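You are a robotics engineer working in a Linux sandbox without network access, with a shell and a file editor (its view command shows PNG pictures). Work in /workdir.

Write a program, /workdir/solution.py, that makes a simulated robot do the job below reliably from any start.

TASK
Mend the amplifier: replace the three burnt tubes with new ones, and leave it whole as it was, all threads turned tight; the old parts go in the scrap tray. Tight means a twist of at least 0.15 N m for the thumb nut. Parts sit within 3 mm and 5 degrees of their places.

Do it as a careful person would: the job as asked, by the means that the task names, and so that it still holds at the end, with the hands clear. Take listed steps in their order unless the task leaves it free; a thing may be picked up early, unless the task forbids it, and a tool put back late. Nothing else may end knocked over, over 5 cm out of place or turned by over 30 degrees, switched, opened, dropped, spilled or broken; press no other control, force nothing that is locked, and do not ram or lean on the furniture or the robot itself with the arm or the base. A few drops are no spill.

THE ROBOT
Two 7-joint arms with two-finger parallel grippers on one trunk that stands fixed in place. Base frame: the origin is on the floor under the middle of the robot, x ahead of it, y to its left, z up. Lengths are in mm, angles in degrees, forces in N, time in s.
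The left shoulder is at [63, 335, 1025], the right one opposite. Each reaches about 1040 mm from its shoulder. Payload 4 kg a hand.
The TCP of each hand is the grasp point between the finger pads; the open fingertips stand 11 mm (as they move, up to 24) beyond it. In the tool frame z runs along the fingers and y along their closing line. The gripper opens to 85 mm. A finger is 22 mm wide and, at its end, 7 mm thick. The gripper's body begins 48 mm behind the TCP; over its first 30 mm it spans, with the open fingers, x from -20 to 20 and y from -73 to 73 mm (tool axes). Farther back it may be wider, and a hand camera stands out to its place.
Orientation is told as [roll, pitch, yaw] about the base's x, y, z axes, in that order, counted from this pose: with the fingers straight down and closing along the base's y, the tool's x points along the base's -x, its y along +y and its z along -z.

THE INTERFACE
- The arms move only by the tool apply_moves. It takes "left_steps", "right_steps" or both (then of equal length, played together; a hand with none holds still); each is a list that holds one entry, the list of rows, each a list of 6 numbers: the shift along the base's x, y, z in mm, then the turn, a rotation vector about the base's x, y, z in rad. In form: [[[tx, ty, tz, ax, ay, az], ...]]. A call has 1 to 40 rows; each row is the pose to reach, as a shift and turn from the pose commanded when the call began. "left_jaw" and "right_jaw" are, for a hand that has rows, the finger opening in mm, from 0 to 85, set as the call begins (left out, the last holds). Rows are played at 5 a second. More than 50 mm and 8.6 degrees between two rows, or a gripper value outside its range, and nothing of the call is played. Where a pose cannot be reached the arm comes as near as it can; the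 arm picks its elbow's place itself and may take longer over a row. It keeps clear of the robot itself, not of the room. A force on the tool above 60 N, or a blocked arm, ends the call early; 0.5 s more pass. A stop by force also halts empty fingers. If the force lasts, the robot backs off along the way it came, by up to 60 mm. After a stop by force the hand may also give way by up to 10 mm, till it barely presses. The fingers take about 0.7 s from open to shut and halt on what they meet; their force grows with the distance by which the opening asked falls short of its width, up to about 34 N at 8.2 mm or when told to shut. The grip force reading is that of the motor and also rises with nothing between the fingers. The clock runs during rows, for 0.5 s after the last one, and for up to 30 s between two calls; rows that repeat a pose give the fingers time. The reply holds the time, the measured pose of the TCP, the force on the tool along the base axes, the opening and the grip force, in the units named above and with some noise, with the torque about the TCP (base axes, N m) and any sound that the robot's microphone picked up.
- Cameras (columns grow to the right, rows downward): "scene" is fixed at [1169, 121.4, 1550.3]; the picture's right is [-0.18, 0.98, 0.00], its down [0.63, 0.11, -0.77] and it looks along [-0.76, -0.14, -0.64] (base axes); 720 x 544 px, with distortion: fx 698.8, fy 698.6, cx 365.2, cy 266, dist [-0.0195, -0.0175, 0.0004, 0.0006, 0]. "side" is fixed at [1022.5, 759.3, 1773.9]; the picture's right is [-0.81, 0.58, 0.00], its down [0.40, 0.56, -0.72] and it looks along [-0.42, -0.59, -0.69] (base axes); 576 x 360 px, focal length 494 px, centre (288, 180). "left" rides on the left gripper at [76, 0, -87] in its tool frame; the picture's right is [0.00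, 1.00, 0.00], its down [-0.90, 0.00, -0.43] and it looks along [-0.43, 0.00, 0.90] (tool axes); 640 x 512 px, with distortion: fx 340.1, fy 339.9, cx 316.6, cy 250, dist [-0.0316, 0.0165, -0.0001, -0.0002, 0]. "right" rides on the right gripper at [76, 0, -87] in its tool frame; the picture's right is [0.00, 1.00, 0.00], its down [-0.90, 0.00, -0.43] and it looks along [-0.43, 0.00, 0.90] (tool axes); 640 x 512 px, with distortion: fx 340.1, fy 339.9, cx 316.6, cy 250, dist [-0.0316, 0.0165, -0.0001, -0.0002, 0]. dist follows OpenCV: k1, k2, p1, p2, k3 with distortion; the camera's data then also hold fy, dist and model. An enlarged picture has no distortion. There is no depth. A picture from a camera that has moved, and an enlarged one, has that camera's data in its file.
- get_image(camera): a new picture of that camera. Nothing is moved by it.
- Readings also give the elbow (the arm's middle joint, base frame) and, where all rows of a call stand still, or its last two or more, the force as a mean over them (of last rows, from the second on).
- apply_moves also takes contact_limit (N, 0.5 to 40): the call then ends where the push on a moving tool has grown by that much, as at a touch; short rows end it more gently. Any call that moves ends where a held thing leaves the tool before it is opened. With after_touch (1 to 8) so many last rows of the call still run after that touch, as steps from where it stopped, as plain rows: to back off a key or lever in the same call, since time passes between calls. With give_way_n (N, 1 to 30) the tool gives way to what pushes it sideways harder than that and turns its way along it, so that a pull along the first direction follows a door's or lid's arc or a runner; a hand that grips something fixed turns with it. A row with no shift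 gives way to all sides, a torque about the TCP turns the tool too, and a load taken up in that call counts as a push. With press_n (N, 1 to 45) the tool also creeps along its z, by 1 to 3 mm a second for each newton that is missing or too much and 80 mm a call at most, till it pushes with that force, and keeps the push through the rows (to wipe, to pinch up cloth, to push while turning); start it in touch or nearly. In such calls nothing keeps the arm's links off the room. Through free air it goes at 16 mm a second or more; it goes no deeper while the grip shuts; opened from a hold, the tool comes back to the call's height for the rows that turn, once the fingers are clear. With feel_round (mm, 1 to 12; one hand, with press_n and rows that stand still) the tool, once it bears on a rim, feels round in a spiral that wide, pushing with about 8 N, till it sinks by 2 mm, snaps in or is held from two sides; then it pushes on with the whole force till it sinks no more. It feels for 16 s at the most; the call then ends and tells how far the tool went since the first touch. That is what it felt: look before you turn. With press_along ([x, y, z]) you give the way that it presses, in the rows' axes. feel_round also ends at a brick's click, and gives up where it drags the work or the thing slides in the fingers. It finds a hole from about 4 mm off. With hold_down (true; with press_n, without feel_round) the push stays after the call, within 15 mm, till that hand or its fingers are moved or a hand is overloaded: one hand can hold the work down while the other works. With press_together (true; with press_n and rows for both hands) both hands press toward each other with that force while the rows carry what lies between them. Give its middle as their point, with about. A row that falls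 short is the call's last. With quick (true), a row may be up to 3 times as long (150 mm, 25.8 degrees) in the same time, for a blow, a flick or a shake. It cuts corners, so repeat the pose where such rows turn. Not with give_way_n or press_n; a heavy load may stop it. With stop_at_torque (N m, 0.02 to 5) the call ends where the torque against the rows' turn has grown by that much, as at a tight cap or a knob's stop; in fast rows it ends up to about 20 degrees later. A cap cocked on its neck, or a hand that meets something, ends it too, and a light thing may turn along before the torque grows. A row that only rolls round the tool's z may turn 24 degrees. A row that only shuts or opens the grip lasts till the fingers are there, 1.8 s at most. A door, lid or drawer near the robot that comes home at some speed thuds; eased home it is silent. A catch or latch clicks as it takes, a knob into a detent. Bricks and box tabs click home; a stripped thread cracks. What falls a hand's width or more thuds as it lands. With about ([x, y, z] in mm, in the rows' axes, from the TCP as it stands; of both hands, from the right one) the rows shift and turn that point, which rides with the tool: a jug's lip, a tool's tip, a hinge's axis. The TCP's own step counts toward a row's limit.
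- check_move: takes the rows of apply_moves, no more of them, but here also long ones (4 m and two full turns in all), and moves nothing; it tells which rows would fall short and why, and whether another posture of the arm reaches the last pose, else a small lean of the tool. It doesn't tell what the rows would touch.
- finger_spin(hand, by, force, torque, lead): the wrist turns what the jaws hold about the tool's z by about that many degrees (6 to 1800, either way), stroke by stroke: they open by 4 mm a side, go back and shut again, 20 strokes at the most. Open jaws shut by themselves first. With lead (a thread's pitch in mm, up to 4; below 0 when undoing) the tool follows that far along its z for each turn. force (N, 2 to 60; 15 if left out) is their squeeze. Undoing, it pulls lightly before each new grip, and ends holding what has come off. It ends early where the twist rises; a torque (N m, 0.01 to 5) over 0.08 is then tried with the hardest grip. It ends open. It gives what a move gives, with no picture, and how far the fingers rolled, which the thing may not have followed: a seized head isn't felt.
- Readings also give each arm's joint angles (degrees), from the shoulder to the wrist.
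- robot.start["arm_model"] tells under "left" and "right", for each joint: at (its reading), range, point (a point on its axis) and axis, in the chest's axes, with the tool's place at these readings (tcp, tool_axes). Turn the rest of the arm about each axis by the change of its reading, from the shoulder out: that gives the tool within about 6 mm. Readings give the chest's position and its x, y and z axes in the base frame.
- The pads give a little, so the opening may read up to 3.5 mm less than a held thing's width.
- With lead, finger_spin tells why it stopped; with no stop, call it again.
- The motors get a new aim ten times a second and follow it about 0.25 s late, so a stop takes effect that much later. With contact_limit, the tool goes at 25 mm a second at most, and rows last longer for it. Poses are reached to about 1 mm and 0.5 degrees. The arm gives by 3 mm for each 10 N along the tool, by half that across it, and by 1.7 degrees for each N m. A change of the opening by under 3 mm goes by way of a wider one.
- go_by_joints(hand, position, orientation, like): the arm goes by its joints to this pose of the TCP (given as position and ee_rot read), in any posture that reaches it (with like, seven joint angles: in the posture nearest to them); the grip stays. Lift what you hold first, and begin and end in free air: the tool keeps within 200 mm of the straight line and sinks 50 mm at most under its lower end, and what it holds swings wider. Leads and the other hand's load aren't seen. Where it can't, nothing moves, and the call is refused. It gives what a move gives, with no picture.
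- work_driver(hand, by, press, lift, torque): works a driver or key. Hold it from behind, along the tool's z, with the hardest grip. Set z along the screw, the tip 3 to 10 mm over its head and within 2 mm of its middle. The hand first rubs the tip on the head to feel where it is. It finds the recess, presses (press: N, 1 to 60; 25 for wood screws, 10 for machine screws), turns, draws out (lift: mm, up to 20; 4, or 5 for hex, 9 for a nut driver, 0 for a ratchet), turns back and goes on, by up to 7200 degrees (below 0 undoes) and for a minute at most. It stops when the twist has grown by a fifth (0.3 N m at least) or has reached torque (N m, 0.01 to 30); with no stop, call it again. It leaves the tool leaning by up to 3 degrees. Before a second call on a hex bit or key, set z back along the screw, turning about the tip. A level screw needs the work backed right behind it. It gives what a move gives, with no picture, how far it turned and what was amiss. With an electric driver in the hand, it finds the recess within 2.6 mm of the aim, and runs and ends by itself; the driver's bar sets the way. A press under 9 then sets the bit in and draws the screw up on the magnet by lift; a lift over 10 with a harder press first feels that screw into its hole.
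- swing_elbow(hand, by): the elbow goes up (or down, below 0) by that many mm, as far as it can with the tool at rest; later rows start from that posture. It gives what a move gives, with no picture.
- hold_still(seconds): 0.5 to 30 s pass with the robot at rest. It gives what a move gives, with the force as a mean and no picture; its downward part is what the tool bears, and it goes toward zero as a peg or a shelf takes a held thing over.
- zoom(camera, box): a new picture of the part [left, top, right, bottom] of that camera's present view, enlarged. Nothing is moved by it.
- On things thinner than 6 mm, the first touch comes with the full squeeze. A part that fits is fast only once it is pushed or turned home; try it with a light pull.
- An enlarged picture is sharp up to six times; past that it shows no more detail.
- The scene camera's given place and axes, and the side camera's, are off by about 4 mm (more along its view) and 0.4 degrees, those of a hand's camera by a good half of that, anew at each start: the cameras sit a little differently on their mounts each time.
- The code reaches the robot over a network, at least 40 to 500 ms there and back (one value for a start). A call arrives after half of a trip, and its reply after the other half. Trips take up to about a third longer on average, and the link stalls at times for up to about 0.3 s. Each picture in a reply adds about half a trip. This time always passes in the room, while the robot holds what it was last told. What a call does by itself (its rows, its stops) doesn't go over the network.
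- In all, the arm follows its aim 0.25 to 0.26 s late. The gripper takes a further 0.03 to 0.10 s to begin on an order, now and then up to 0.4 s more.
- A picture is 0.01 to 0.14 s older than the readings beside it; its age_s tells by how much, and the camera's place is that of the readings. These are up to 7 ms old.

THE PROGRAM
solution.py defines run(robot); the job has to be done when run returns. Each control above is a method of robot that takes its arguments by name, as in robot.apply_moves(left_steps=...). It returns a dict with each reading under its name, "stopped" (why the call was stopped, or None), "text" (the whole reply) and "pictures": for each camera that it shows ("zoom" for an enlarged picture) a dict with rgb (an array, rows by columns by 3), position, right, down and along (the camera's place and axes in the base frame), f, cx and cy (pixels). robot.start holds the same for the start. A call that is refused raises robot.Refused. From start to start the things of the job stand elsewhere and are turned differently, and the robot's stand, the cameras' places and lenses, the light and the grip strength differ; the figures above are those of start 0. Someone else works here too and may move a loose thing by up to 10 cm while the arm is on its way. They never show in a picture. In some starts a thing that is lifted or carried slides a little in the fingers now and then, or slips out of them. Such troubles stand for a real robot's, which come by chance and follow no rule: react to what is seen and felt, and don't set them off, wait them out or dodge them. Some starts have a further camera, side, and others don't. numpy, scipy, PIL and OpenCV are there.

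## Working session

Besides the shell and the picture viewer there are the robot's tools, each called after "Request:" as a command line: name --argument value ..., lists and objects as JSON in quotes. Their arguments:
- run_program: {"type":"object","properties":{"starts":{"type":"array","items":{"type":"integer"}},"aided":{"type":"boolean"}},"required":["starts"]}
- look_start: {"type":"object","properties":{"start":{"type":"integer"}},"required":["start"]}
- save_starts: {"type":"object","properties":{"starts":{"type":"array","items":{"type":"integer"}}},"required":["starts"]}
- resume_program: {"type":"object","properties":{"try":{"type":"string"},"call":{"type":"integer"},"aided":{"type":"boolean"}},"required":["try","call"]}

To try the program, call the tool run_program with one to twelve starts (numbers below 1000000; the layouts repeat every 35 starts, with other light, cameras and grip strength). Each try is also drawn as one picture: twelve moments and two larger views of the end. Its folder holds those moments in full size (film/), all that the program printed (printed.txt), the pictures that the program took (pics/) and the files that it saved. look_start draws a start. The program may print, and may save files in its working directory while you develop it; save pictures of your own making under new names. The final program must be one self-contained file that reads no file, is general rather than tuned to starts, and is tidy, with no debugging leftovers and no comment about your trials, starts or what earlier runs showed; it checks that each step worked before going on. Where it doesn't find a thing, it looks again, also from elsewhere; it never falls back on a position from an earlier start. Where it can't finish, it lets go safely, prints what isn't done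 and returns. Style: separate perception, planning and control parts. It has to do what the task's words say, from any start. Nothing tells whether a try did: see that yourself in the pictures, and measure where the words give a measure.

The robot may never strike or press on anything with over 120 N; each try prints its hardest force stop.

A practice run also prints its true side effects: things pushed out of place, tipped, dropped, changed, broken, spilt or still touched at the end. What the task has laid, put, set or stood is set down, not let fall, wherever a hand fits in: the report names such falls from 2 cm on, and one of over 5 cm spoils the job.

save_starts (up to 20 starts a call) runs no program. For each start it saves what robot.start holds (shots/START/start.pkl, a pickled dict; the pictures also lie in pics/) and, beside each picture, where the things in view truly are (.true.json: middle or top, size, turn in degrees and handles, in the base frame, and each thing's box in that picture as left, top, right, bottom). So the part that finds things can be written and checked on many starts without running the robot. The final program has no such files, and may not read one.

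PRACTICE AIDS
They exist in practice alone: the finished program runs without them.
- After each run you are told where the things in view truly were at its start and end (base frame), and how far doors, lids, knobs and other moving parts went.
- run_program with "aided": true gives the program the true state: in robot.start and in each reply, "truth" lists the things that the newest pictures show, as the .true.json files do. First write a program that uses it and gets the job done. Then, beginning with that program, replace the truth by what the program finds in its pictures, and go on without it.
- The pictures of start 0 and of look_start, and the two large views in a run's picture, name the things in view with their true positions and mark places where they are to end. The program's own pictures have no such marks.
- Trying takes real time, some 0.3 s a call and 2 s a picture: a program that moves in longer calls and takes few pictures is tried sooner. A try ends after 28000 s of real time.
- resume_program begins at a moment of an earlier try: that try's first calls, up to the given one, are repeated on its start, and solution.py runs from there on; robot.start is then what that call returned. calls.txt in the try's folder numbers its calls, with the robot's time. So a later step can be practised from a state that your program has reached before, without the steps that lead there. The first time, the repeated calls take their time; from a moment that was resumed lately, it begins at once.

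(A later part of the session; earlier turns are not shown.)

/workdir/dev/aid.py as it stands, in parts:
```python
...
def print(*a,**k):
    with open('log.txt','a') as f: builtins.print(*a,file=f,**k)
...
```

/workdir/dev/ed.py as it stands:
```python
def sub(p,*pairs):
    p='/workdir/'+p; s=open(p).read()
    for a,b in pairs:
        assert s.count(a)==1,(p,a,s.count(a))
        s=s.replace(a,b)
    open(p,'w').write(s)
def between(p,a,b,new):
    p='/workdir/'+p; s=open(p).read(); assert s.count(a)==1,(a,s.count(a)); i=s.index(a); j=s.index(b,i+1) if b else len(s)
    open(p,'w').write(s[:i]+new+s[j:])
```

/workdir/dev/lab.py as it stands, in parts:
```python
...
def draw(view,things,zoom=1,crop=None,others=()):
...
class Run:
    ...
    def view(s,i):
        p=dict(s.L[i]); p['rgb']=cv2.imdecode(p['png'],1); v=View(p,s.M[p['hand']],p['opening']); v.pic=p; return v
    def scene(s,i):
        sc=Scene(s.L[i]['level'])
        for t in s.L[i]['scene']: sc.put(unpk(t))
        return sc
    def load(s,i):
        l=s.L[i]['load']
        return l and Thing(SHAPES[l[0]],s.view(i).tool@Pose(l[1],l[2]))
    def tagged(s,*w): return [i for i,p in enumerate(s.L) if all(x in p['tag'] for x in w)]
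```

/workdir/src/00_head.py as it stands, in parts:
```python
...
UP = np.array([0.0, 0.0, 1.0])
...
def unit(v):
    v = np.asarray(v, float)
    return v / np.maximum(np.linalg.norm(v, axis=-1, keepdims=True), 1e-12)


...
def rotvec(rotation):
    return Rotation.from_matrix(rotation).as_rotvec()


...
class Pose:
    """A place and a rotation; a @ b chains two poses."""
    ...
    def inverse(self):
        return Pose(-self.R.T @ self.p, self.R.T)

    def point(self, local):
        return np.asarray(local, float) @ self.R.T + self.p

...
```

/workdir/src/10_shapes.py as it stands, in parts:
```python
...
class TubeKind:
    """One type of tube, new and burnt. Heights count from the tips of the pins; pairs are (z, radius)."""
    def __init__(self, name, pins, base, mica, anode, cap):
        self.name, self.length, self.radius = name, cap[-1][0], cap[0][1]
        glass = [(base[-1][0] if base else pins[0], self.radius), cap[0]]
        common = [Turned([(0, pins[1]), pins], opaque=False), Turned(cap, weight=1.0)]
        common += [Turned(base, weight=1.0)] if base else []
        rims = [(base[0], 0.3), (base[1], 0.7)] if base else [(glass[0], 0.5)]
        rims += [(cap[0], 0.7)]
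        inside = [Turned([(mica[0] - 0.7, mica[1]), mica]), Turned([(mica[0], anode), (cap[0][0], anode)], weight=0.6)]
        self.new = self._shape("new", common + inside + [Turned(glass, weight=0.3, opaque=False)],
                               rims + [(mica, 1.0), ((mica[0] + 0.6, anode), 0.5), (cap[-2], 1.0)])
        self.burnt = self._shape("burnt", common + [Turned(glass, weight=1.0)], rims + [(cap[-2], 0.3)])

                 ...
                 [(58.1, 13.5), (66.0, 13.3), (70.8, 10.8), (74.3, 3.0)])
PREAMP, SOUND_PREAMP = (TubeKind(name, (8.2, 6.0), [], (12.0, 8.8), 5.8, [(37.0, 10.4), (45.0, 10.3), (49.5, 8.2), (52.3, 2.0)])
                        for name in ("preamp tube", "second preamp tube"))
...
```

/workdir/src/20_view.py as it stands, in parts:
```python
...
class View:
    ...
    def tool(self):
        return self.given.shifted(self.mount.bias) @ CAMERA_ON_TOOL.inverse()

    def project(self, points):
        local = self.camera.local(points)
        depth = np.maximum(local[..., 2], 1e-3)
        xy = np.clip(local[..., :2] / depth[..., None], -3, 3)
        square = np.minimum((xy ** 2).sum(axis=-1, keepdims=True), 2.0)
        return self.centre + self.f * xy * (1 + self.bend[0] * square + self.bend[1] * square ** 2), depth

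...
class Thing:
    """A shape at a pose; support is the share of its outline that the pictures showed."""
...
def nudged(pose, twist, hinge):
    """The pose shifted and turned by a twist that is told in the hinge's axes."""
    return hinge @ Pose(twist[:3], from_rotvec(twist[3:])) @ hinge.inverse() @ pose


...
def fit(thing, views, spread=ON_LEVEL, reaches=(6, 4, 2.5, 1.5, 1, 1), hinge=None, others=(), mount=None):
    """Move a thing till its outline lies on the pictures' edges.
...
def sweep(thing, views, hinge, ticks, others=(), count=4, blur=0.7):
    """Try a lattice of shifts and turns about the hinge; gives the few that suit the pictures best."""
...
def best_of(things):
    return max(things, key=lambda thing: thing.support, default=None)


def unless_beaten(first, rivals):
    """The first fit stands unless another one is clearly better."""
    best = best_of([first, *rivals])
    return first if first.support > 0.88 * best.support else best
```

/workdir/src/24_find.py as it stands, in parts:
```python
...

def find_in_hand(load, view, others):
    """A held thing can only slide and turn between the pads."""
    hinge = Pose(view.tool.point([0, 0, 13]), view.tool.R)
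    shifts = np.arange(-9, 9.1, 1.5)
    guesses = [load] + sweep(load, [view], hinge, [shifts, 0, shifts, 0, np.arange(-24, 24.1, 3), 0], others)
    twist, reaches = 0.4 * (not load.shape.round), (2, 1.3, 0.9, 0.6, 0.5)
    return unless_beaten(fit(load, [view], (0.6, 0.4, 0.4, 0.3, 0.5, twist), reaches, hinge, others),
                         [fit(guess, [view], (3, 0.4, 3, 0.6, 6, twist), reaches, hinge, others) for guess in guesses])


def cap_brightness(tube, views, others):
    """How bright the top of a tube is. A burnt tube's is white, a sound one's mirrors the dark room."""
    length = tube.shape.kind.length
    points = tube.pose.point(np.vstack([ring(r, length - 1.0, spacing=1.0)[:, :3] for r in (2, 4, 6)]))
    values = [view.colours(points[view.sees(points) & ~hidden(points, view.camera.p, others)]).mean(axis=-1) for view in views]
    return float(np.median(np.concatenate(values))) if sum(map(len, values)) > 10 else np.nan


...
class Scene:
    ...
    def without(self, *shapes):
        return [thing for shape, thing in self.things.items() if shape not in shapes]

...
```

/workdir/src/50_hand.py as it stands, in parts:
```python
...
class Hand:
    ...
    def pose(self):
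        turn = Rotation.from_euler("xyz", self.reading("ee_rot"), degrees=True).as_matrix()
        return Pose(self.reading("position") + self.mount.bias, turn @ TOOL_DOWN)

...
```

```bash
cd /workdir; cat > dev/h1.py <<'EOF'
exec(open('/workdir/dev/lab.py').read())
def fih(load, view, others):
    y=view.tool.R[:,1]; down=unit(-UP+y*y[2])
    hinge = Pose(view.tool.point([0, 0, 13]), np.column_stack([np.cross(y,down),y,down]))
    guesses = [load] + sweep(load, [view], hinge, [np.arange(-6, 6.1, 1.5), 0, np.arange(-3, 13.6, 1.5), 0, np.arange(-24, 24.1, 3), 0], others)
    twist, reaches = 0.4 * (not load.shape.round), (2, 1.3, 0.9, 0.6, 0.5)
    steady=fit(load, [view], (0.6, 0.4, 0.4, 0.3, 0.5, twist), reaches, hinge, others)
    riv=[fit(guess, [view], (1, 0.4, 3, 0.6, 4, twist), reaches, hinge, others) for guess in guesses]
    def tw(t):
        d=hinge.inverse()@t.pose@load.pose.inverse()@hinge
        return np.r_[d.p[[0,2]],np.degrees(rotvec(d.R)[1])]
    return steady,riv,tw,hinge
for d in sys.argv[1:]:
    r=Run(d)
    for i in r.tagged('check_load'):
        L=r.load(i); v=r.view(i); oth=r.scene(i).without()
        t0=time.time(); s,riv,tw,hinge=fih(L,v,oth); b=best_of(riv)
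        out=f"{d[4:]} {i} {L.shape.name:21s} {s.support:.2f} r{s.support/b.support:.2f} {tw(b).round(1)} |"
        for twist in ([0,0,-2.5,0,0,0],[0,0,-6,0,0,0],[0,0,0,0,np.radians(5),0],[0,0,-2,0,np.radians(-12),0],[3,0,0,0,0,0]):
            P=Thing(L.shape,nudged(L.pose,np.array(twist,float),hinge))
            s2,riv2,_,_=fih(P,v,oth); b2=best_of(riv2)
            out+=f" r{s2.support/b2.support:.2f} e{np.linalg.norm((b2.pose.p-L.pose.p)[:2]):.1f}/{np.linalg.norm((s2.pose.p-L.pose.p)[:2]):.1f}"
        print(out,flush=True)
EOF
(python dev/h1.py 017_start0 017_start13 017_start2 > /tmp/h1a.txt &) ; python dev/h1.py 017_start1 017_start34 017_start6; sleep 5; cat /tmp/h1a.txt
```

```text
start1 30 thumb nut             0.51 r1.00 [ 0.  -0.   0.3] | r0.21 e0.1/0.1 r0.09 e3.4/0.1 r0.53 e0.1/0.9 r0.37 e0.3/2.7 r0.03 e3.6/3.0
start1 33 guard                 0.44 r0.92 [ 0.3 -1.1  0.6] | r0.89 e0.2/0.1 r0.48 e0.2/0.1 r0.40 e0.2/0.7 r0.16 e0.5/1.8 r0.34 e0.2/3.0
start1 38 burnt rectifier tube  0.49 r0.92 [1.1 1.4 1.2] | r0.91 e2.3/0.6 r0.40 e2.1/1.2 r0.58 e2.1/2.2 r0.21 e1.5/7.7 r0.38 e1.7/2.9
start1 43 burnt power tube      0.52 r0.97 [ 0.1 -0.3 -0.8] | r0.58 e0.6/0.2 r0.27 e0.4/0.2 r0.31 e0.6/2.6 r0.16 e0.5/8.3 r0.20 e0.4/2.9
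start1 48 burnt preamp tube     0.07 r0.16 [ 1.4 -2.3 -2. ] | r0.39 e0.6/0.6 r0.35 e0.9/1.2 r0.49 e0.8/1.9 r0.84 e5.0/5.1 r0.58 e0.5/2.5
start1 50 burnt preamp tube     0.37 r1.00 [ 0.  -0.   0.1] | r0.14 e5.3/0.5 r0.11 e1.1/1.2 r0.27 e2.6/2.3 r0.84 e2.5/4.8 r0.84 e2.7/2.9
start1 58 new rectifier tube    0.38 r0.75 [ 1.5  0.1 -0.1] | r0.29 e1.3/0.3 r0.20 e1.8/0.2 r0.73 e1.9/5.0 r0.24 e1.7/13.0 r0.92 e1.3/1.9
start1 66 new power tube        0.47 r0.94 [ 0.1 -0.4  0.4] | r0.63 e1.7/1.0 r0.26 e1.7/0.1 r0.65 e1.9/4.0 r0.33 e1.6/12.4 r0.30 e1.1/2.9
start1 74 new preamp tube       0.37 r0.89 [ 2.9 -2.7 -1.7] | r0.22 e1.7/0.1 r0.29 e0.9/0.1 r0.43 e0.0/3.1 r0.31 e1.5/7.4 r0.34 e1.6/3.0
start1 79 guard                 0.42 r0.88 [-0.5  0.8  0.7] | r0.51 e0.7/0.6 r0.18 e0.7/0.2 r0.45 e0.7/0.7 r0.45 e0.5/1.9 r0.27 e0.7/3.0
start1 84 thumb nut             0.51 r0.96 [-0.2 -1.   0. ] | r0.89 e0.1/0.6 r0.04 e0.1/0.0 r0.48 e0.1/0.6 r0.30 e1.5/2.9 r0.05 e0.3/3.1
start34 30 thumb nut             0.47 r0.89 [ 0.3  1.6 -0.2] | r0.08 e2.8/0.1 r0.21 e2.3/0.3 r0.63 e0.4/1.6 r0.27 e2.4/3.0 r0.87 e2.9/1.9
start34 32 thumb nut             0.33 r0.66 [ 0.3  0.3 -4. ] | r0.28 e2.0/0.5 r0.06 e0.7/0.2 r0.44 e2.8/1.3 r0.15 e1.4/3.1 r0.15 e0.7/2.9
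start34 35 guard                 0.46 r0.97 [-0.1  0.4  0.3] | r0.51 e0.1/0.3 r0.21 e0.2/0.2 r0.44 e0.2/1.1 r0.27 e0.2/1.0 r0.36 e0.2/2.9
start34 40 burnt rectifier tube  0.22 r0.41 [ 0.1 -3.6 -1.1] | r0.84 e0.9/0.6 r0.49 e0.7/1.3 r0.56 e0.8/2.5 r0.45 e1.3/7.7 r0.65 e0.7/2.2
start34 45 burnt power tube      0.53 r0.99 [-0.2  0.2  0.2] | r0.88 e0.1/0.8 r0.20 e0.1/1.2 r0.34 e0.4/3.4 r0.15 e0.2/8.6 r0.21 e0.1/3.0
start34 50 burnt preamp tube     0.36 r0.76 [-0.  -2.3 -2.6] | r0.61 e1.0/0.2 r0.38 e0.7/0.0 r0.23 e0.8/1.8 r0.21 e1.2/5.4 r0.10 e1.0/3.0
start34 58 new preamp tube       0.37 r0.81 [ 2.9 -1.3 -2. ] | r0.21 e0.7/0.1 r0.20 e1.8/0.0 r0.57 e0.8/3.0 r0.14 e0.5/7.5 r0.49 e0.7/2.6
start34 65 new power tube        0.55 r0.98 [ 0.4 -0.7 -1.2] | r0.72 e0.5/1.1 r0.40 e0.2/0.0 r0.37 e0.3/0.2 r0.34 e0.8/1.6 r0.22 e0.3/2.9
start34 71 new power tube        0.36 r0.70 [ 2.9 -1.3 -1. ] | r0.50 e2.1/0.0 r0.35 e2.1/0.1 r0.75 e1.0/4.6 r0.43 e1.7/10.8 r0.47 e2.0/2.9
start34 79 new rectifier tube    0.49 r0.92 [-0.1 -0.7 -0.2] | r0.88 e0.2/0.6 r0.16 e0.2/0.1 r0.30 e0.2/5.0 r0.32 e0.3/11.4 r0.28 e0.6/2.9
start34 84 guard                 0.44 r0.76 [ 0.4 -2.4 -3. ] | r0.47 e0.8/0.1 r0.25 e0.8/0.1 r0.20 e0.8/0.5 r0.28 e0.9/1.6 r0.26 e0.8/3.0
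start6 30 thumb nut             0.50 r0.99 [ 0.  -0.3  0.3] | r0.73 e0.4/1.0 r0.02 e0.8/0.0 r0.46 e0.1/0.9 r0.43 e2.2/2.8 r0.02 e3.1/3.0
start6 33 guard                 0.44 r0.94 [-0.2  0.6 -0.2] | r0.51 e0.2/0.4 r0.27 e0.1/0.2 r0.49 e0.6/0.6 r0.46 e0.3/2.0 r0.20 e0.3/3.0
start6 38 burnt rectifier tube  0.53 r0.99 [0.2 0.3 0.2] | r0.81 e0.4/1.0 r0.09 e0.2/1.4 r0.24 e0.2/2.7 r0.17 e1.5/7.6 r0.28 e0.2/2.9
start6 43 burnt power tube      0.52 r0.96 [ 0.2 -1.2 -0.6] | r0.78 e0.2/0.5 r0.31 e0.3/1.1 r0.26 e0.3/2.9 r0.19 e1.4/8.7 r0.22 e0.3/2.9
start6 48 burnt preamp tube     0.14 r0.31 [ 1.5 -2.9 -2.2] | r0.39 e0.7/0.1 r0.33 e0.7/0.1 r0.49 e0.5/1.8 r0.50 e0.5/5.1 r0.29 e0.6/3.0
start6 56 new rectifier tube    0.45 r0.98 [-1.5  1.2  0.5] | r0.81 e0.5/0.9 r0.29 e0.4/0.1 r0.41 e0.4/5.5 r0.31 e0.6/13.2 r0.38 e0.4/3.1
start6 64 new power tube        0.54 r1.00 [-0.2 -0.2 -0.2] | r0.51 e0.2/0.6 r0.34 e0.3/0.2 r0.27 e0.4/4.9 r0.32 e0.8/12.5 r0.28 e0.2/2.8
start6 72 new preamp tube       0.30 r0.70 [-0.   1.1 -2.1] | r0.26 e2.5/0.1 r0.17 e2.4/0.0 r0.53 e1.4/3.2 r0.33 e0.4/7.3 r0.68 e2.6/3.1
start6 77 guard                 0.41 r0.82 [ 0.4 -2.  -3. ] | r0.55 e0.8/0.1 r0.28 e0.8/0.1 r0.21 e0.7/0.6 r0.32 e0.6/1.6 r0.26 e0.8/3.0
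start6 82 thumb nut             0.52 r0.97 [-0.1 -1.1  0.2] | r0.86 e0.1/0.6 r0.05 e0.1/0.0 r0.48 e0.2/0.7 r0.23 e0.4/2.7 r0.05 e0.1/3.1
start0 30 thumb nut             0.50 r0.98 [ 0.  -0.   0.6] | r0.21 e0.4/0.1 r0.03 e0.8/0.0 r0.58 e0.1/1.0 r0.34 e0.2/2.7 r0.04 e0.2/3.0
start0 33 guard                 0.48 r1.02 [ 0.1 -0.   0.1] | r0.75 e0.0/0.0 r0.40 e0.1/0.0 r0.45 e0.1/0.6 r0.21 e0.6/1.9 r0.35 e0.1/3.0
start0 38 burnt rectifier tube  0.39 r0.74 [1.6 1.2 0.7] | r0.85 e1.7/0.6 r0.18 e1.9/1.3 r0.39 e0.5/2.2 r0.27 e1.6/7.6 r0.38 e1.9/2.9
start0 43 burnt power tube      0.51 r0.99 [0.1 0.  0.2] | r0.94 e0.6/0.1 r0.48 e0.5/0.2 r0.52 e0.9/2.3 r0.18 e0.6/8.4 r0.28 e0.2/2.9
start0 48 burnt preamp tube     0.31 r0.70 [ 0.  -1.8 -2.5] | r0.66 e0.6/0.0 r0.19 e0.6/0.2 r0.22 e1.1/1.4 r0.13 e1.0/4.3 r0.14 e0.7/3.0
start0 56 new power tube        0.51 r0.99 [ 0.  -0.5  0.3] | r0.82 e1.2/1.0 r0.30 e0.5/0.0 r0.60 e1.5/4.0 r0.22 e1.6/12.5 r0.32 e0.7/2.9
start0 64 new rectifier tube    0.45 r0.92 [-0.2 -0.6 -0.8] | r0.77 e0.7/0.6 r0.29 e0.7/0.1 r0.41 e0.5/5.7 r0.25 e0.8/13.2 r0.33 e0.7/3.4
start0 72 new preamp tube       0.38 r0.90 [ 4.2  1.1 -2.3] | r0.27 e0.7/0.1 r0.17 e3.3/0.0 r0.57 e3.0/3.0 r0.19 e1.5/6.9 r0.84 e1.8/3.0
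start0 77 guard                 0.47 r0.91 [ 0.2 -0.  -1.2] | r0.58 e0.3/0.0 r0.23 e0.3/0.2 r0.44 e0.3/0.4 r0.33 e0.3/1.8 r0.30 e0.3/3.0
start0 82 thumb nut             0.53 r0.98 [ 0.1 -0.4 -0.2] | r0.44 e0.3/0.9 r0.05 e1.4/0.0 r0.53 e0.5/0.9 r0.35 e0.2/2.7 r0.02 e1.9/3.0
start13 30 thumb nut             0.47 r0.98 [0.2 0.6 0.2] | r0.30 e3.5/0.2 r0.04 e2.4/0.0 r0.69 e1.5/1.1 r0.52 e4.0/2.4 r0.19 e3.3/2.8
start13 33 guard                 0.40 r0.94 [-0.4  0.2 -0.4] | r0.46 e0.4/0.4 r0.24 e0.4/0.2 r0.47 e0.7/0.7 r0.46 e0.2/1.7 r0.20 e0.4/3.0
start13 38 burnt rectifier tube  0.26 r0.49 [ 1.8 -0.1 -0.3] | r0.63 e1.7/0.9 r0.41 e1.6/1.3 r0.58 e1.5/2.8 r0.29 e1.2/7.8 r0.91 e1.6/2.0
start13 43 burnt power tube      0.47 r0.92 [-0.5  1.   0.2] | r0.69 e0.1/0.9 r0.15 e0.9/1.1 r0.44 e0.3/3.1 r0.26 e0.3/8.4 r0.22 e0.2/3.0
start13 48 burnt preamp tube     0.21 r0.53 [ 1.1 -0.2 -1.8] | r0.46 e0.3/0.5 r0.29 e1.5/1.2 r0.21 e1.0/1.9 r0.51 e0.1/5.5 r0.17 e1.1/3.0
start13 56 new rectifier tube    0.48 r0.95 [ 0.1 -1.2  0.4] | r0.88 e0.6/0.9 r0.27 e0.4/0.2 r0.44 e0.2/5.6 r0.26 e0.5/13.4 r0.35 e0.6/2.9
start13 64 new power tube        0.41 r0.93 [ 0.1 -0.2 -0.4] | r0.79 e2.0/1.0 r0.27 e1.0/0.2 r0.33 e1.6/4.8 r0.27 e1.8/12.1 r0.28 e1.2/3.0
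start13 72 new preamp tube       0.35 r0.75 [ 4.7  2.  -1.6] | r0.40 e5.2/0.0 r0.15 e3.7/0.0 r0.57 e4.9/3.0 r0.33 e4.7/6.9 r0.67 e3.7/2.9
start13 77 guard                 0.44 r0.90 [-0.1  1.4 -0.1] | r0.54 e0.2/0.2 r0.28 e0.1/0.1 r0.43 e0.1/0.5 r0.40 e0.2/2.0 r0.31 e0.1/3.0
start13 82 thumb nut             0.47 r0.94 [ 3.  -2.5  1.6] | r0.06 e1.6/0.1 r0.13 e3.0/0.1 r0.58 e3.2/1.3 r0.22 e2.5/2.9 r0.91 e2.7/1.7
start13 84 thumb nut             0.32 r0.63 [-0.2  0.5 -4.7] | r0.23 e0.5/0.3 r0.06 e5.0/0.0 r0.45 e0.9/0.8 r0.46 e1.5/2.2 r0.18 e1.1/2.9
start13 91 thumb nut             0.51 r0.97 [ 0.3 -0.1 -0.3] | r0.27 e3.4/0.1 r0.04 e0.2/0.0 r0.51 e0.1/1.1 r0.33 e2.9/2.5 r0.02 e0.2/3.0
start2 30 thumb nut             0.47 r0.92 [0.3 1.1 0.4] | r0.22 e3.0/0.3 r0.13 e4.0/0.2 r0.86 e3.3/1.5 r0.28 e2.4/2.4 r0.23 e3.1/2.7
start2 32 thumb nut             0.34 r0.64 [-0.   0.8 -6.1] | r0.40 e4.6/0.7 r0.04 e1.6/0.2 r0.54 e0.3/1.2 r0.26 e1.9/2.4 r0.20 e2.8/3.0
start2 35 guard                 0.44 r0.93 [ 0.7 -0.2 -0.3] | r0.58 e0.9/0.3 r0.31 e0.9/0.3 r0.48 e1.0/0.7 r0.25 e0.9/1.4 r0.58 e1.0/2.9
start2 40 burnt rectifier tube  0.45 r0.98 [ 0.4 -0.4  0.2] | r0.91 e0.8/0.7 r0.34 e1.1/1.4 r0.59 e0.6/2.1 r0.20 e0.9/7.6 r0.30 e0.4/3.0
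start2 45 burnt power tube      0.49 r0.93 [ 0.2 -1.9 -0.8] | r0.86 e0.4/0.1 r0.44 e0.3/0.2 r0.48 e0.5/2.5 r0.23 e1.2/8.4 r0.33 e0.3/2.9
start2 50 burnt preamp tube     0.32 r0.77 [ 0.1 -0.3 -1. ] | r0.61 e1.0/0.0 r0.47 e0.3/0.2 r0.18 e0.6/1.8 r0.12 e1.3/5.3 r0.14 e1.2/3.0
start2 58 new power tube        0.48 r0.98 [-0.1 -0.1 -0.1] | r0.87 e1.6/0.9 r0.32 e1.0/0.1 r0.48 e1.2/5.1 r0.35 e0.5/12.3 r0.30 e0.5/2.8
start2 66 new rectifier tube    0.44 r0.84 [ 1.6 -2.2  0. ] | r0.86 e1.9/1.3 r0.21 e1.9/0.1 r0.40 e2.0/5.5 r0.30 e1.7/13.0 r0.30 e2.0/2.9
start2 74 new preamp tube       0.35 r0.84 [ 3.  -3.  -1.6] | r0.23 e1.2/0.1 r0.35 e2.9/0.1 r0.33 e2.1/3.0 r0.32 e2.0/7.5 r0.32 e2.0/3.0
start2 79 guard                 0.30 r0.62 [0.9 2.1 0.6] | r0.29 e0.4/0.2 r0.19 e0.5/0.1 r0.55 e0.4/0.6 r0.28 e0.7/1.5 r0.43 e0.3/3.0
```

```bash
cd /workdir; cat > dev/h2.py <<'EOF'
exec(open('/workdir/dev/lab.py').read())
ims=[]
for d,i in (('017_start0',72),('017_start13',72),('017_start2',74),('017_start0',48),('017_start6',48),('017_start1',48)):
    r=Run(d); L=r.load(i); v=r.view(i); oth=r.scene(i).without()
    raw=(255*(v.rgb/255.)**0.7).astype(np.uint8)
    a=draw(v,[L],others=oth)
    uv=v.project(L.pose.point([0,0,20]))[0]
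    ims.append(np.vstack([cv2.resize(cv2.getRectSubPix(x,(170,300),tuple(map(float,uv))),None,fx=1.7,fy=1.7) for x in (raw,a)]))
    print(v.rgb.shape)
cv2.imwrite('/workdir/m.png',np.hstack(ims)[...,::-1])
EOF
python dev/h2.py
```

```text
(512, 640, 3)
(512, 640, 3)
(512, 640, 3)
(512, 640, 3)
(512, 640, 3)
(512, 640, 3)
```

View /workdir/m.png

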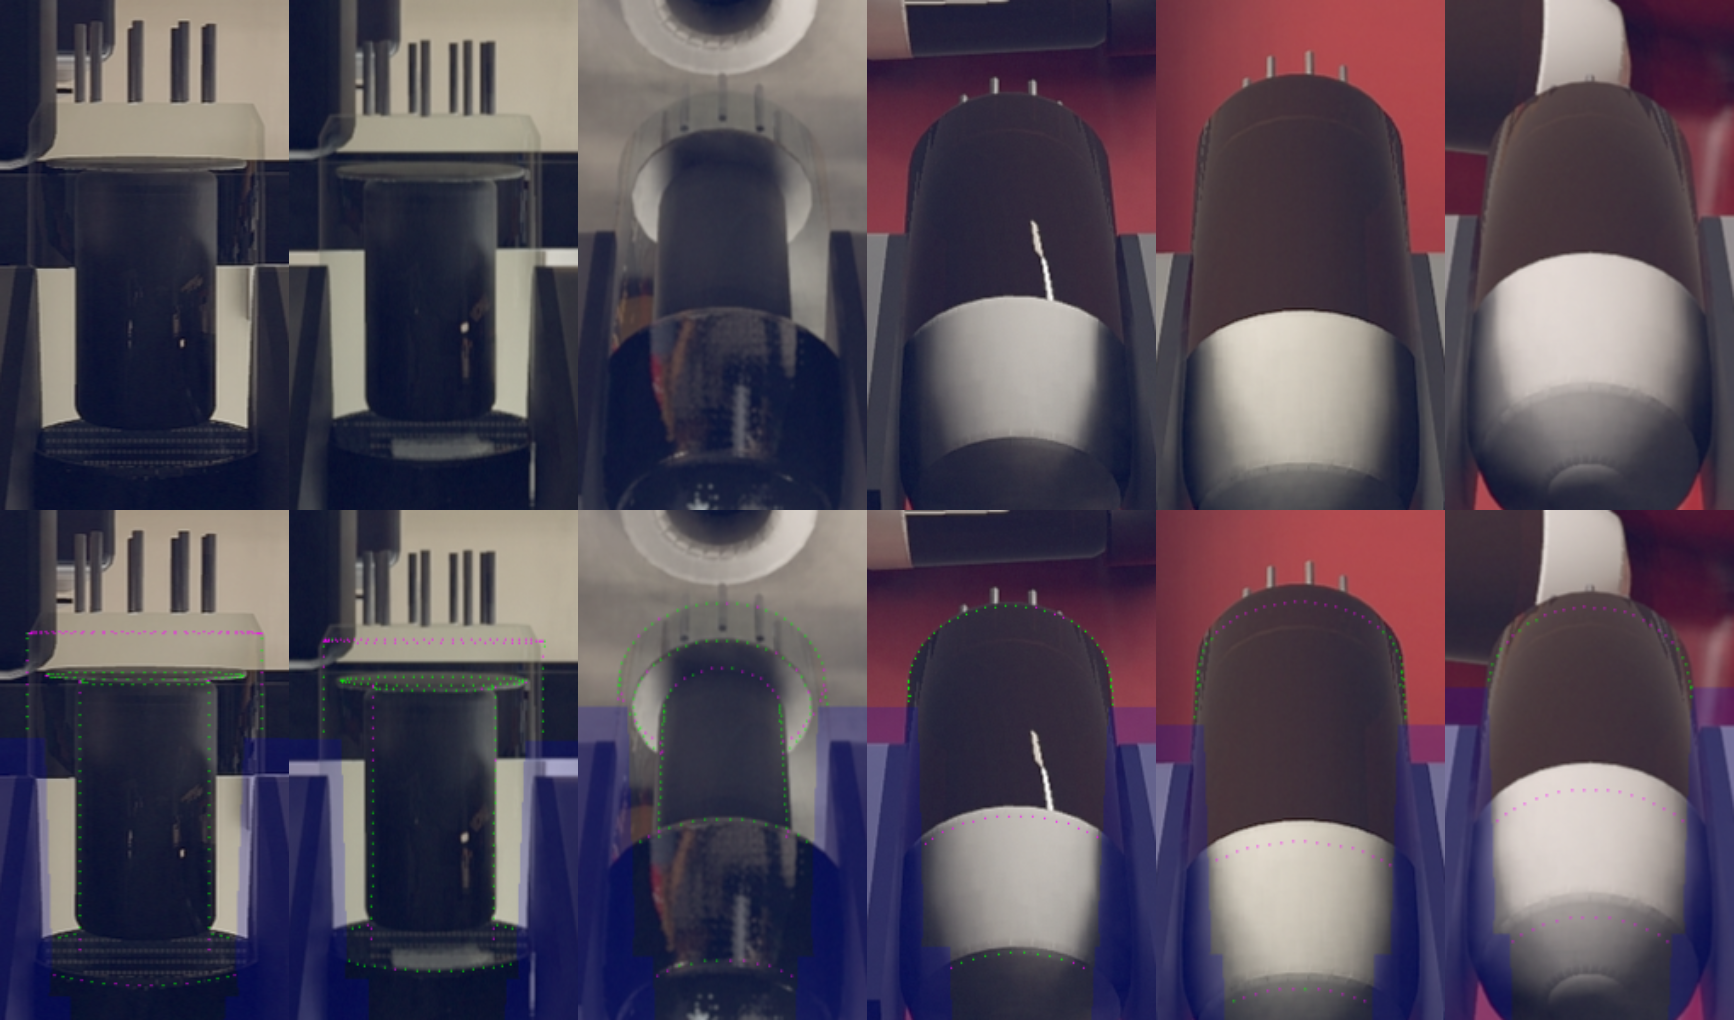

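```bash
cd /workdir; cat > /tmp/e.py <<'EOF'
exec(open('/workdir/dev/ed.py').read())
sub('src/10_shapes.py',
 ("glass = [(base[-1][0] if base else pins[0], self.radius), cap[0]]",
  "glass = [(base[-1][0], self.radius), cap[0]] if base else [(pins[0], self.radius - 1.1), (pins[0] + 1.5, self.radius), cap[0]]"),
 ("TubeKind(name, (8.2, 6.0)","TubeKind(name, (6.6, 6.0)"))
between('src/24_find.py','def find_in_hand','def cap_brightness','''def find_in_hand(load, view, others):
    """A held thing stays as it was taken, unless the picture plainly shows that it has slid or swung between the pads."""
    pinch = view.tool.R[:, 1]
    down = unit(pinch * pinch[2] - UP)
    hinge = Pose(view.tool.point([0, 0, 13]), np.column_stack([np.cross(pinch, down), pinch, down]))
    guesses = sweep(load, [view], hinge, [np.arange(-3, 3.1, 1.5), 0, np.arange(-3, 13.6, 1.5), 0, np.arange(-30, 30.1, 2), 0], others)
    twist, reaches = 0.4 * (not load.shape.round), (3, 2, 1.3, 0.9, 0.6, 0.5)
    return unless_beaten(fit(load, [view], (0.7, 0.4, 0.7, 0.3, 0.6, twist), reaches, hinge, others),
                         [fit(guess, [view], (1, 0.4, 1.5, 0.6, 2, twist), reaches[1:], hinge, others) for guess in guesses], 0.72)


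''')
between('src/20_view.py','def unless_beaten',None,'''def unless_beaten(first, rivals, share=0.88):
    """The first fit stands unless another one is clearly better."""
    best = best_of([first, *rivals])
    return first if first.support > share * best.support else best
''')
EOF
python /tmp/e.py
cat > dev/h1.py <<'EOF'
exec(open('/workdir/dev/lab.py').read())
_u=unless_beaten
def unless_beaten(f,r,s=0.88):
    global RATIO; RATIO=f.support/best_of(r).support; return _u(f,r,s)
for d in sys.argv[1:]:
    r=Run(d)
    for i in r.tagged('check_load'):
        L=r.load(i); v=r.view(i); oth=r.scene(i).without()
        name=("burnt tube" if L.shape is L.shape.kind.burnt else "tube") if L.shape.kind else {"guard":"tube guard"}.get(L.shape.name,L.shape.name)
        T=min([u for u in v.pic['truth'] if u['name']==name and 'centre' in u],key=lambda u:np.linalg.norm(u['centre']-L.middle))['centre']
        y=v.tool.R[:,1]; down=unit(-UP+y*y[2])
        hinge = Pose(v.tool.point([0, 0, 13]), np.column_stack([np.cross(y,down),y,down]))
        s=find_in_hand(L,v,oth)
        out=f"{d[4:]:7s} {i} {L.shape.name[:14]:14s} {s.support:.2f} r{RATIO:.2f} e{np.linalg.norm((L.middle-T)[:2]):.1f}>{np.linalg.norm((s.middle-T)[:2]):.1f} foot{np.linalg.norm((s.pose.p-L.pose.p)[:2]):.1f} |"
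        for twist in ([0,0,-2.5,0,0,0],[0,0,-6,0,0,0],[0,0,0,0,np.radians(5),0],[0,0,-2,0,np.radians(-12),0],[3,0,0,0,0,0]):
            P=Thing(L.shape,nudged(s.pose,np.array(twist,float),hinge))
            s2=find_in_hand(P,v,oth)
            out+=f" r{RATIO:.2f} e{np.linalg.norm((s2.pose.p-s.pose.p)[:2]):.1f}"
        print(out,flush=True)
EOF
(python dev/h1.py 017_start0 017_start13 017_start2 > /tmp/h1a.txt &) ; python dev/h1.py 017_start1 017_start34 017_start6; sleep 5; cat /tmp/h1a.txt
```

```text
start1  30 thumb nut      0.51 r1.00 e0.9>0.9 foot0.1 | r1.22 e1.0 r0.07 e0.0 r0.79 e0.9 r0.37 e0.4 r0.08 e0.0
start1  33 guard          0.43 r0.92 e0.8>0.8 foot0.1 | r0.90 e0.1 r0.48 e0.2 r0.44 e0.1 r0.18 e0.5 r0.38 e0.1
start1  38 burnt rectifie 0.51 r1.00 e0.4>0.5 foot0.6 | r0.88 e0.8 r0.30 e0.3 r0.56 e0.5 r0.17 e0.2 r0.33 e0.3
start1  43 burnt power tu 0.53 r0.98 e1.4>1.2 foot0.1 | r0.72 e0.0 r0.27 e0.2 r0.37 e0.8 r0.21 e0.4 r0.22 e0.2
start1  48 burnt preamp t 0.31 r0.06 e2.5>2.0 foot0.5 | r0.79 e0.6 r0.25 e0.8 r0.82 e2.3 r0.02 e2.9 r0.15 e0.8
start1  50 burnt preamp t 0.29 r0.95 e2.5>2.5 foot0.0 | r0.06 e2.3 r0.04 e2.1 r0.89 e2.3 r0.75 e4.8 r1.02 e3.0
start1  58 new rectifier  0.49 r0.97 e2.3>1.4 foot1.0 | r0.89 e1.2 r0.29 e0.1 r0.66 e0.2 r0.34 e0.4 r0.67 e0.7
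start1  66 new power tube 0.48 r0.97 e0.7>0.8 foot0.3 | r0.97 e1.0 r0.27 e2.0 r0.69 e1.9 r0.37 e1.4 r0.63 e2.1
start1  74 new preamp tub 0.36 r0.92 e0.8>0.7 foot0.1 | r0.79 e0.9 r0.37 e2.1 r0.51 e1.4 r0.32 e1.4 r0.35 e2.1
start1  79 guard          0.44 r0.93 e1.3>0.9 foot0.4 | r0.75 e0.4 r0.31 e0.2 r0.44 e0.3 r0.41 e0.2 r0.30 e0.2
start1  84 thumb nut      0.53 r1.22 e1.3>0.8 foot0.6 | r1.11 e1.0 r0.03 e1.2 r0.63 e1.0 r0.37 e1.8 r0.02 e0.8
start34 30 thumb nut      0.51 r1.17 e1.1>1.2 foot0.9 | r0.72 e1.0 r0.05 e0.8 r0.70 e1.8 r0.34 e0.5 r0.09 e0.0
start34 32 thumb nut      0.47 r0.71 e0.4>1.7 foot2.8 | r1.04 e1.1 r0.07 e1.7 r0.52 e0.4 r0.19 e2.9 r0.07 e0.2
start34 35 guard          0.47 r1.00 e0.5>0.5 foot0.0 | r0.59 e0.2 r0.22 e0.2 r0.46 e0.1 r0.28 e0.2 r0.38 e0.2
start34 40 burnt rectifie 0.53 r0.65 e1.6>1.7 foot0.6 | r0.83 e0.9 r0.17 e0.1 r0.30 e0.0 r0.20 e0.4 r0.29 e0.1
start34 45 burnt power tu 0.53 r1.10 e0.3>0.4 foot0.2 | r0.97 e0.7 r0.36 e0.8 r0.45 e0.7 r0.14 e0.2 r0.21 e0.0
start34 50 burnt preamp t 0.31 r0.75 e0.3>0.3 foot0.0 | r0.88 e0.2 r0.53 e0.6 r0.30 e0.5 r0.22 e1.4 r0.16 e0.8
start34 58 new preamp tub 0.37 r0.86 e0.7>1.1 foot0.6 | r0.30 e0.6 r0.31 e1.5 r0.36 e0.9 r0.28 e0.2 r0.38 e0.2
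start34 65 new power tube 0.56 r1.05 e2.0>2.0 foot0.1 | r0.97 e0.8 r0.50 e2.7 r0.40 e0.0 r0.36 e0.2 r0.21 e0.2
start34 71 new power tube 0.43 r1.01 e1.3>1.2 foot0.2 | r0.56 e1.2 r0.38 e1.9 r0.68 e1.6 r0.31 e1.7 r1.02 e3.0
start34 79 new rectifier  0.51 r0.97 e0.7>0.6 foot0.1 | r0.93 e0.7 r0.17 e0.2 r0.48 e0.3 r0.32 e0.3 r0.24 e0.2
start34 84 guard          0.47 r0.82 e0.3>0.6 foot0.6 | r0.61 e0.3 r0.23 e0.3 r0.37 e0.3 r0.30 e0.2 r0.30 e0.2
start6  30 thumb nut      0.50 r0.99 e0.4>0.3 foot0.1 | r1.03 e1.0 r0.02 e4.0 r0.56 e0.1 r0.39 e0.4 r0.05 e0.1
start6  33 guard          0.45 r0.98 e0.8>1.0 foot0.2 | r0.63 e0.1 r0.36 e0.0 r0.48 e0.3 r0.33 e0.5 r0.25 e0.0
start6  38 burnt rectifie 0.53 r1.00 e1.4>1.3 foot0.1 | r0.88 e1.0 r0.09 e0.1 r0.24 e0.1 r0.18 e1.4 r0.28 e0.1
start6  43 burnt power tu 0.53 r0.98 e1.0>0.7 foot0.4 | r0.84 e0.6 r0.25 e0.1 r0.21 e0.2 r0.15 e0.3 r0.19 e0.1
start6  48 burnt preamp t 0.48 r0.37 e1.4>0.2 foot0.7 | r0.77 e0.2 r0.43 e0.0 r0.27 e0.1 r0.16 e2.1 r0.20 e0.0
start6  56 new rectifier  0.45 r0.99 e0.6>0.8 foot0.4 | r0.91 e1.0 r0.31 e0.9 r0.71 e0.6 r0.34 e0.8 r0.39 e0.9
start6  64 new power tube 0.54 r1.12 e1.7>1.5 foot0.3 | r0.75 e0.9 r0.33 e0.0 r0.54 e0.5 r0.36 e0.1 r0.57 e0.6
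start6  72 new preamp tub 0.33 r0.91 e1.3>1.2 foot0.1 | r0.42 e0.4 r0.26 e1.3 r0.53 e1.6 r0.27 e1.7 r0.80 e3.0
start6  77 guard          0.43 r0.94 e1.7>1.2 foot0.6 | r0.69 e0.2 r0.29 e0.2 r0.43 e0.3 r0.32 e0.2 r0.26 e0.2
start6  82 thumb nut      0.53 r1.00 e0.3>0.4 foot0.5 | r0.95 e1.0 r0.06 e1.5 r0.56 e0.2 r0.31 e1.1 r0.03 e0.0
start0  30 thumb nut      0.50 r0.99 e1.2>1.2 foot0.0 | r0.86 e1.0 r0.02 e0.1 r0.59 e0.3 r0.35 e1.2 r0.09 e0.1
start0  33 guard          0.47 r1.00 e0.3>0.4 foot0.1 | r0.76 e0.0 r0.40 e0.1 r0.45 e0.1 r0.26 e0.9 r0.35 e0.1
start0  38 burnt rectifie 0.45 r0.86 e2.1>1.4 foot0.7 | r0.88 e0.9 r0.11 e0.2 r0.26 e2.0 r0.18 e1.6 r0.31 e0.2
start0  43 burnt power tu 0.51 r1.00 e1.1>1.1 foot0.1 | r0.95 e0.2 r0.48 e0.4 r0.56 e0.9 r0.19 e0.6 r0.28 e0.1
start0  48 burnt preamp t 0.36 r0.69 e1.8>1.9 foot0.5 | r0.78 e0.4 r0.18 e1.7 r0.44 e0.3 r0.05 e0.1 r0.27 e4.9
start0  56 new power tube 0.50 r1.03 e1.1>1.2 foot0.3 | r0.91 e1.1 r0.27 e1.2 r0.73 e4.0 r0.30 e1.2 r0.80 e1.3
start0  64 new rectifier  0.47 r0.98 e1.6>0.9 foot0.9 | r0.93 e0.9 r0.25 e0.2 r0.72 e3.9 r0.34 e0.7 r0.39 e0.2
start0  72 new preamp tub 0.45 r1.02 e0.5>0.5 foot0.0 | r0.78 e0.1 r0.35 e0.7 r0.57 e0.7 r0.25 e1.4 r0.91 e2.8
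start0  77 guard          0.47 r0.93 e0.7>0.5 foot0.2 | r0.70 e0.1 r0.25 e0.1 r0.49 e0.1 r0.33 e0.0 r0.35 e0.1
start0  82 thumb nut      0.53 r1.12 e0.9>0.9 foot0.1 | r0.99 e1.0 r0.05 e1.2 r0.67 e1.0 r0.34 e1.5 r0.87 e1.2
start13 30 thumb nut      0.48 r1.14 e1.0>0.8 foot0.4 | r0.89 e1.0 r0.03 e3.4 r0.57 e0.2 r0.37 e0.4 r0.10 e0.1
start13 33 guard          0.42 r1.02 e1.0>0.5 foot0.5 | r0.62 e0.2 r0.37 e0.3 r0.48 e0.3 r0.41 e0.1 r0.23 e0.3
start13 38 burnt rectifie 0.52 r0.61 e2.0>0.3 foot1.7 | r0.80 e0.8 r0.43 e0.0 r0.48 e0.7 r0.19 e0.2 r0.30 e0.0
start13 43 burnt power tu 0.48 r1.04 e0.7>0.4 foot0.6 | r0.84 e0.7 r0.34 e0.1 r0.22 e0.6 r0.12 e0.4 r0.24 e0.1
start13 48 burnt preamp t 0.37 r0.66 e1.4>0.5 foot0.5 | r0.99 e0.6 r0.65 e0.1 r0.70 e0.2 r0.02 e0.9 r0.23 e0.1
start13 56 new rectifier  0.48 r0.95 e1.2>0.9 foot0.4 | r0.98 e0.9 r0.24 e0.1 r0.64 e0.5 r0.30 e1.1 r0.33 e0.4
start13 64 new power tube 0.41 r0.95 e1.0>0.8 foot0.4 | r0.90 e1.0 r0.33 e1.8 r0.81 e4.1 r0.37 e1.7 r0.40 e1.9
start13 72 new preamp tub 0.40 r0.99 e1.3>1.3 foot0.1 | r0.38 e2.0 r0.37 e2.1 r0.72 e3.0 r0.47 e1.5 r0.76 e2.8
start13 77 guard          0.45 r0.91 e1.2>1.3 foot0.2 | r0.66 e0.0 r0.31 e0.0 r0.41 e0.1 r0.39 e0.0 r0.33 e0.0
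start13 82 thumb nut      0.48 r0.97 e2.3>1.7 foot0.8 | r0.96 e1.2 r0.05 e0.2 r0.54 e0.0 r0.33 e1.3 r0.94 e1.2
start13 84 thumb nut      0.50 r0.65 e0.7>0.6 foot1.2 | r0.67 e1.7 r0.04 e1.5 r0.62 e0.2 r0.32 e2.1 r0.10 e0.1
start13 91 thumb nut      0.52 r0.98 e1.0>0.9 foot0.2 | r0.98 e1.1 r0.05 e1.5 r0.56 e2.3 r0.31 e1.2 r0.02 e0.1
start2  30 thumb nut      0.49 r1.24 e1.1>0.4 foot0.7 | r0.70 e0.1 r0.06 e0.8 r0.72 e1.0 r0.33 e0.4 r0.08 e0.1
start2  32 thumb nut      0.52 r0.66 e0.2>0.6 foot1.6 | r0.86 e1.0 r0.04 e1.5 r0.71 e1.9 r0.33 e0.4 r0.08 e1.6
start2  35 guard          0.45 r1.04 e1.6>1.1 foot0.6 | r0.63 e0.2 r0.30 e0.2 r0.58 e0.1 r0.32 e0.3 r0.52 e0.1
start2  40 burnt rectifie 0.46 r0.99 e0.4>0.4 foot0.5 | r0.91 e0.8 r0.30 e0.2 r0.55 e0.4 r0.20 e0.2 r0.30 e0.2
start2  45 burnt power tu 0.51 r0.97 e1.0>0.7 foot0.6 | r0.92 e0.5 r0.34 e0.1 r0.44 e0.8 r0.15 e0.2 r0.31 e0.1
start2  50 burnt preamp t 0.33 r0.90 e0.5>0.4 foot0.1 | r0.76 e0.1 r0.66 e1.0 r0.48 e1.2 r0.03 e3.0 r0.21 e1.0
start2  58 new power tube 0.49 r1.16 e0.5>0.3 foot0.3 | r1.08 e0.8 r0.36 e0.9 r0.65 e0.1 r0.37 e1.9 r0.56 e0.9
start2  66 new rectifier  0.45 r0.85 e0.9>0.7 foot0.3 | r0.97 e1.3 r0.24 e1.8 r0.78 e4.0 r0.28 e1.8 r0.32 e1.8
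start2  74 new preamp tub 0.34 r0.83 e1.2>1.2 foot0.1 | r0.73 e0.8 r0.38 e2.1 r0.61 e2.2 r0.32 e2.3 r0.33 e1.2
start2  79 guard          0.38 r0.79 e1.3>1.1 foot0.5 | r0.30 e0.1 r0.19 e0.1 r0.55 e0.1 r0.35 e0.2 r0.41 e0.1
```

```bash
cd /workdir; sed -n '/STEP put in/,$p' runs/017_start34/log.txt | grep -v "^[0-9]*  *inhand" | cut -c1-210 | head -120
```

```text
656 STEP put in the new preamp tube
682  find#56 1s new preamp tube <new preamp tube [678.7 391.4 826.8] tilt0 b-0.0 s0.65 ERR[-0.3 -0.6  0.8] tilt0>
682  plan 0s new preamp tube 1 arm1 lean12 c0.0+0.0 jaw39 tilt12
682  plan 0s new preamp tube 1 arm1 lean12 c0.0+0.0 jaw39 tilt12
694  confirm#56 <new preamp tube [678.5 391.3 826.8] tilt0 b-0.0 s0.57 ERR[-0.5 -0.7  0.8] tilt0> moved [-0.3 -0.1  0. ]
702  at new preamp tube left [675.8 390.5 850.7] [  6.  45.  17.  78. -10.  47. 161.]
713  confirm#57 <amplifier [642.9 -10.  880.2] tilt0 b-8.6 s0.51 ERR[-0.6 -0.1  0.2] tilt0> moved [-0.1 -0.4 -0. ]
713  over new preamp tube left [614.1 -46.4 901.8] tilt11 c0.4 jaw39 op20.2 [ 46.  54.  20.  45.  -4.  80. 110.]
724    apply_moves left ['heard: snap'] stopped in row 12 (left hand): the force on the tool changed by as much as was asked; the commanded pose now l [612.6 -47.4 903. ] 20.2
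725  lowered [-1.5 -1.   1.3]
737  plugged True [-1.6 -1.   1.3]
737  release new preamp tube [-1.4 -1.   1.3] [-1.7 -3.   0.2]
750  measure#61 <new preamp tube [613.9 -46.1 879.2] tilt0 b36.4 s0.61 ERR[-0.1 -0.1  0.2] tilt0> local [ -0.2 -39.9  52.8] 0.4
750 STEP put in the new power tube
776  find#64 5s new power tube <new power tube [729.  267.2 814.6] tilt92 b-27.1 s0.52 ERR[-1.  -0.8  0.6] tilt93>
776  plan 1s new power tube 1 None
776  plan 2s new power tube 12 None
776  plan 1s new power tube 12 arm1 lean90 c4.5+1.1 jaw45 tilt2
776  plan 1s new power tube 12 arm1 lean90 c4.5+1.1 jaw45 tilt2
790  confirm#64 <new power tube [729.2 267.3 814.6] tilt92 b-27.1 s0.50 ERR[-0.8 -0.7  0.6] tilt93> moved [0.1 0.1 0. ]
799  at new power tube left [741.2 261.3 827.6] [ 13.  67.  28.  35. -25.  83.  30.]
809  over new power tube left [628.8 417.  827.2] tilt2 c1.9 jaw45 op25.9 [ -5.  42.   7.  72.  -4.  65. 162.]
821  lowered [-0.1 -0.   0. ]
821  release new power tube [-0.3  0.2  0. ] [ 0.9 -0.3 -0.5]
838  find#69 4s new power tube <new power tube [640.9 424.2 814.5] tilt92 b-149.9 s0.54 ERR[-1.1 -0.8  0.5] tilt93>
838  plan 4s new power tube 1 arm1 lean55 c3.3+0.5 jaw45 tilt37
838  plan 4s new power tube 1 arm1 lean55 c3.3+0.5 jaw45 tilt37
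854  confirm#69 <new power tube [641.1 424.6 814.4] tilt92 b-149.8 s0.49 ERR[-0.9 -0.4  0.4] tilt93> moved [ 0.2  0.4 -0. ]
864  at new power tube left [621.7 413.  827.5] [ 19.  40.  26. 116. -33.  -6.  -0.]
878  confirm#70 <amplifier [642.5  -9.8 880.1] tilt0 b-8.7 s0.46 ERR[-1.   0.1  0.1] tilt0> moved [-0.5  0.2 -0.1]
878  over new power tube left [614.5  33.9 911.4] tilt54 c15.3 jaw36 op26.4 [ 64.  37.  48. 120.  34. -29. 128.]
890  lowered [-0.8 -0.2  1.9]
892    apply_moves left ['heard: snap'] stopped in row 9 (left hand): the force on the tool changed by as much as was asked; the commanded pose now li [612.3  34.3 911.9] 26.4
906  plugged True [-2.   0.4  0.7]
906  release new power tube [-2.2  0.5  0.6] [-4.8 -0.2  2. ]
916 TROUBLE Trouble the left arm did not get to its place: the arm fell short ['measure', 'around', 'reaches', 'travel', 'go']
921 TROUBLE Trouble the left arm did not get to its place: the arm fell short ['measure', 'around', 'reaches', 'travel', 'go']
938  measure#74 <new power tube [625.3  29.1 890.4] tilt0 b-23.7 s0.68 ERR[-0.7 -0.9  0.4] tilt0> local [ 0.2 35.8 53.1] 0.2
938 STEP put in the new rectifier tube
960  find#77 12s new rectifier tube <new rectifier tube [697.2 196.8 816.2] tilt92 b-178.6 s0.48 ERR[-0.8 -0.2  0.2] tilt92>
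960  plan 4s new rectifier tube 1 arm1 lean65 c5.0+8.7 jaw38 tilt27
960  plan 5s new rectifier tube 1 arm1 lean65 c5.0+8.7 jaw38 tilt27
987  confirm#77 <new rectifier tube [696.2 196.7 816.2] tilt92 b-178.6 s0.49 ERR[-1.8 -0.3  0.2] tilt92> moved [-1.  -0.1  0. ]
996  at new rectifier tube left [675.  196.3 829.8] [  9.  43. -11.  95.  42.  22. 127.]
1007  confirm#78 <amplifier [642.9  -9.8 880.1] tilt0 b-8.6 s0.41 ERR[-0.6  0.1  0.1] tilt0> moved [ 0.4  0.  -0. ]
1007  over new rectifier tube left [634.6  89.  912. ] tilt65 c3.8 jaw47 op29.1 [-20.  64. -38.  64. -33.  71. 111.]
1015    apply_moves left ['heard: snap'] stopped in row 11 (left hand): the force on the tool changed by as much as was asked; the commanded pose now l [634.1  88.9 913.2] 29.1
1017  lowered [-0.6 -0.1  1.4]
1029  plugged True [-0.6 -0.   1.3]
1029  release new rectifier tube [-0.8 -0.1  1.3] [ 0.3 -0.4 -0.1]
1044  measure#82 <new rectifier tube [632.2  74.6 892.4] tilt0 b81.4 s0.61 ERR[-0.8 -0.4  0.4] tilt0> local [-0.4 81.8 53.2] 0.4
1044 STEP put the guard back
1044  plan 0s guard 1 arm1 lean25 c1.0+2.8 jaw70 tilt25
1051  confirm#82 <guard [690.6 -18.2 903. ] tilt0 b-16.1 s0.63 ERR[-0.4 -0.2  1. ] tilt0> moved [-0.7 -1.1 -0. ]
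1056  at guard left [691.7 -14.2 912.3] [ 15.  69. -21.  20.  -6.  90.  84.]
1063  confirm#83 <amplifier [641.6 -10.  880.1] tilt0 b-8.2 s0.52 ERR[-1.9 -0.   0.1] tilt0> moved [-1.3 -0.3 -0. ]
1063  over guard left [619.6  -1.6 945.4] tilt28 c0.3 jaw70 op51.9 [ 11.  48. -20.  53. -10.  74.  77.]
1074  lowered [0.4 0.7 2.5]
1083  lowered [-0.   0.4  2.8]
1083  release guard [-0.1  0.5  2.8] [3.4 1.4 0.8]
1096  measure#87 <guard [619.4  -6.6 938.2] tilt0 b-8.4 s0.62 ERR[-0.6 -0.6  0.2] tilt0> local [  0.6   0.1 143.7] 0.4
1096 STEP screw the thumb nut tight
1096  plan 1s thumb nut 1 None
1096 TROUBLE Trouble no way was found to take hold of the thumb nut ['attempt', 'put_on_nut', 'start_nut', 'carry']
1096  plan 1s thumb nut 1 None
1096 TROUBLE Trouble no way was found to take hold of the thumb nut ['attempt', 'put_on_nut', 'start_nut', 'carry']
1096  plan 1s thumb nut 1 None
1096 TROUBLE Trouble no way was found to take hold of the thumb nut ['attempt', 'put_on_nut', 'start_nut', 'carry']
1096  plan 1s thumb nut 1 None
1096 TROUBLE Trouble no way was found to take hold of the thumb nut ['attempt', 'put_on_nut', 'start_nut', 'carry']
1096  plan 0s thumb nut 1 None
1096 TROUBLE Trouble no way was found to take hold of the thumb nut ['attempt', 'put_on_nut', 'start_nut', 'carry']
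1096  plan 1s thumb nut 1 None
1096 TROUBLE Trouble no way was found to take hold of the thumb nut ['attempt', 'put_on_nut', 'start_nut', 'carry']
1096 FAILED screw the thumb nut tight: no way was found to take hold of the thumb nut
1096 STEP take the right hand clear
1096 STEP take the left hand clear
1105 END cpu 165.311315305
```

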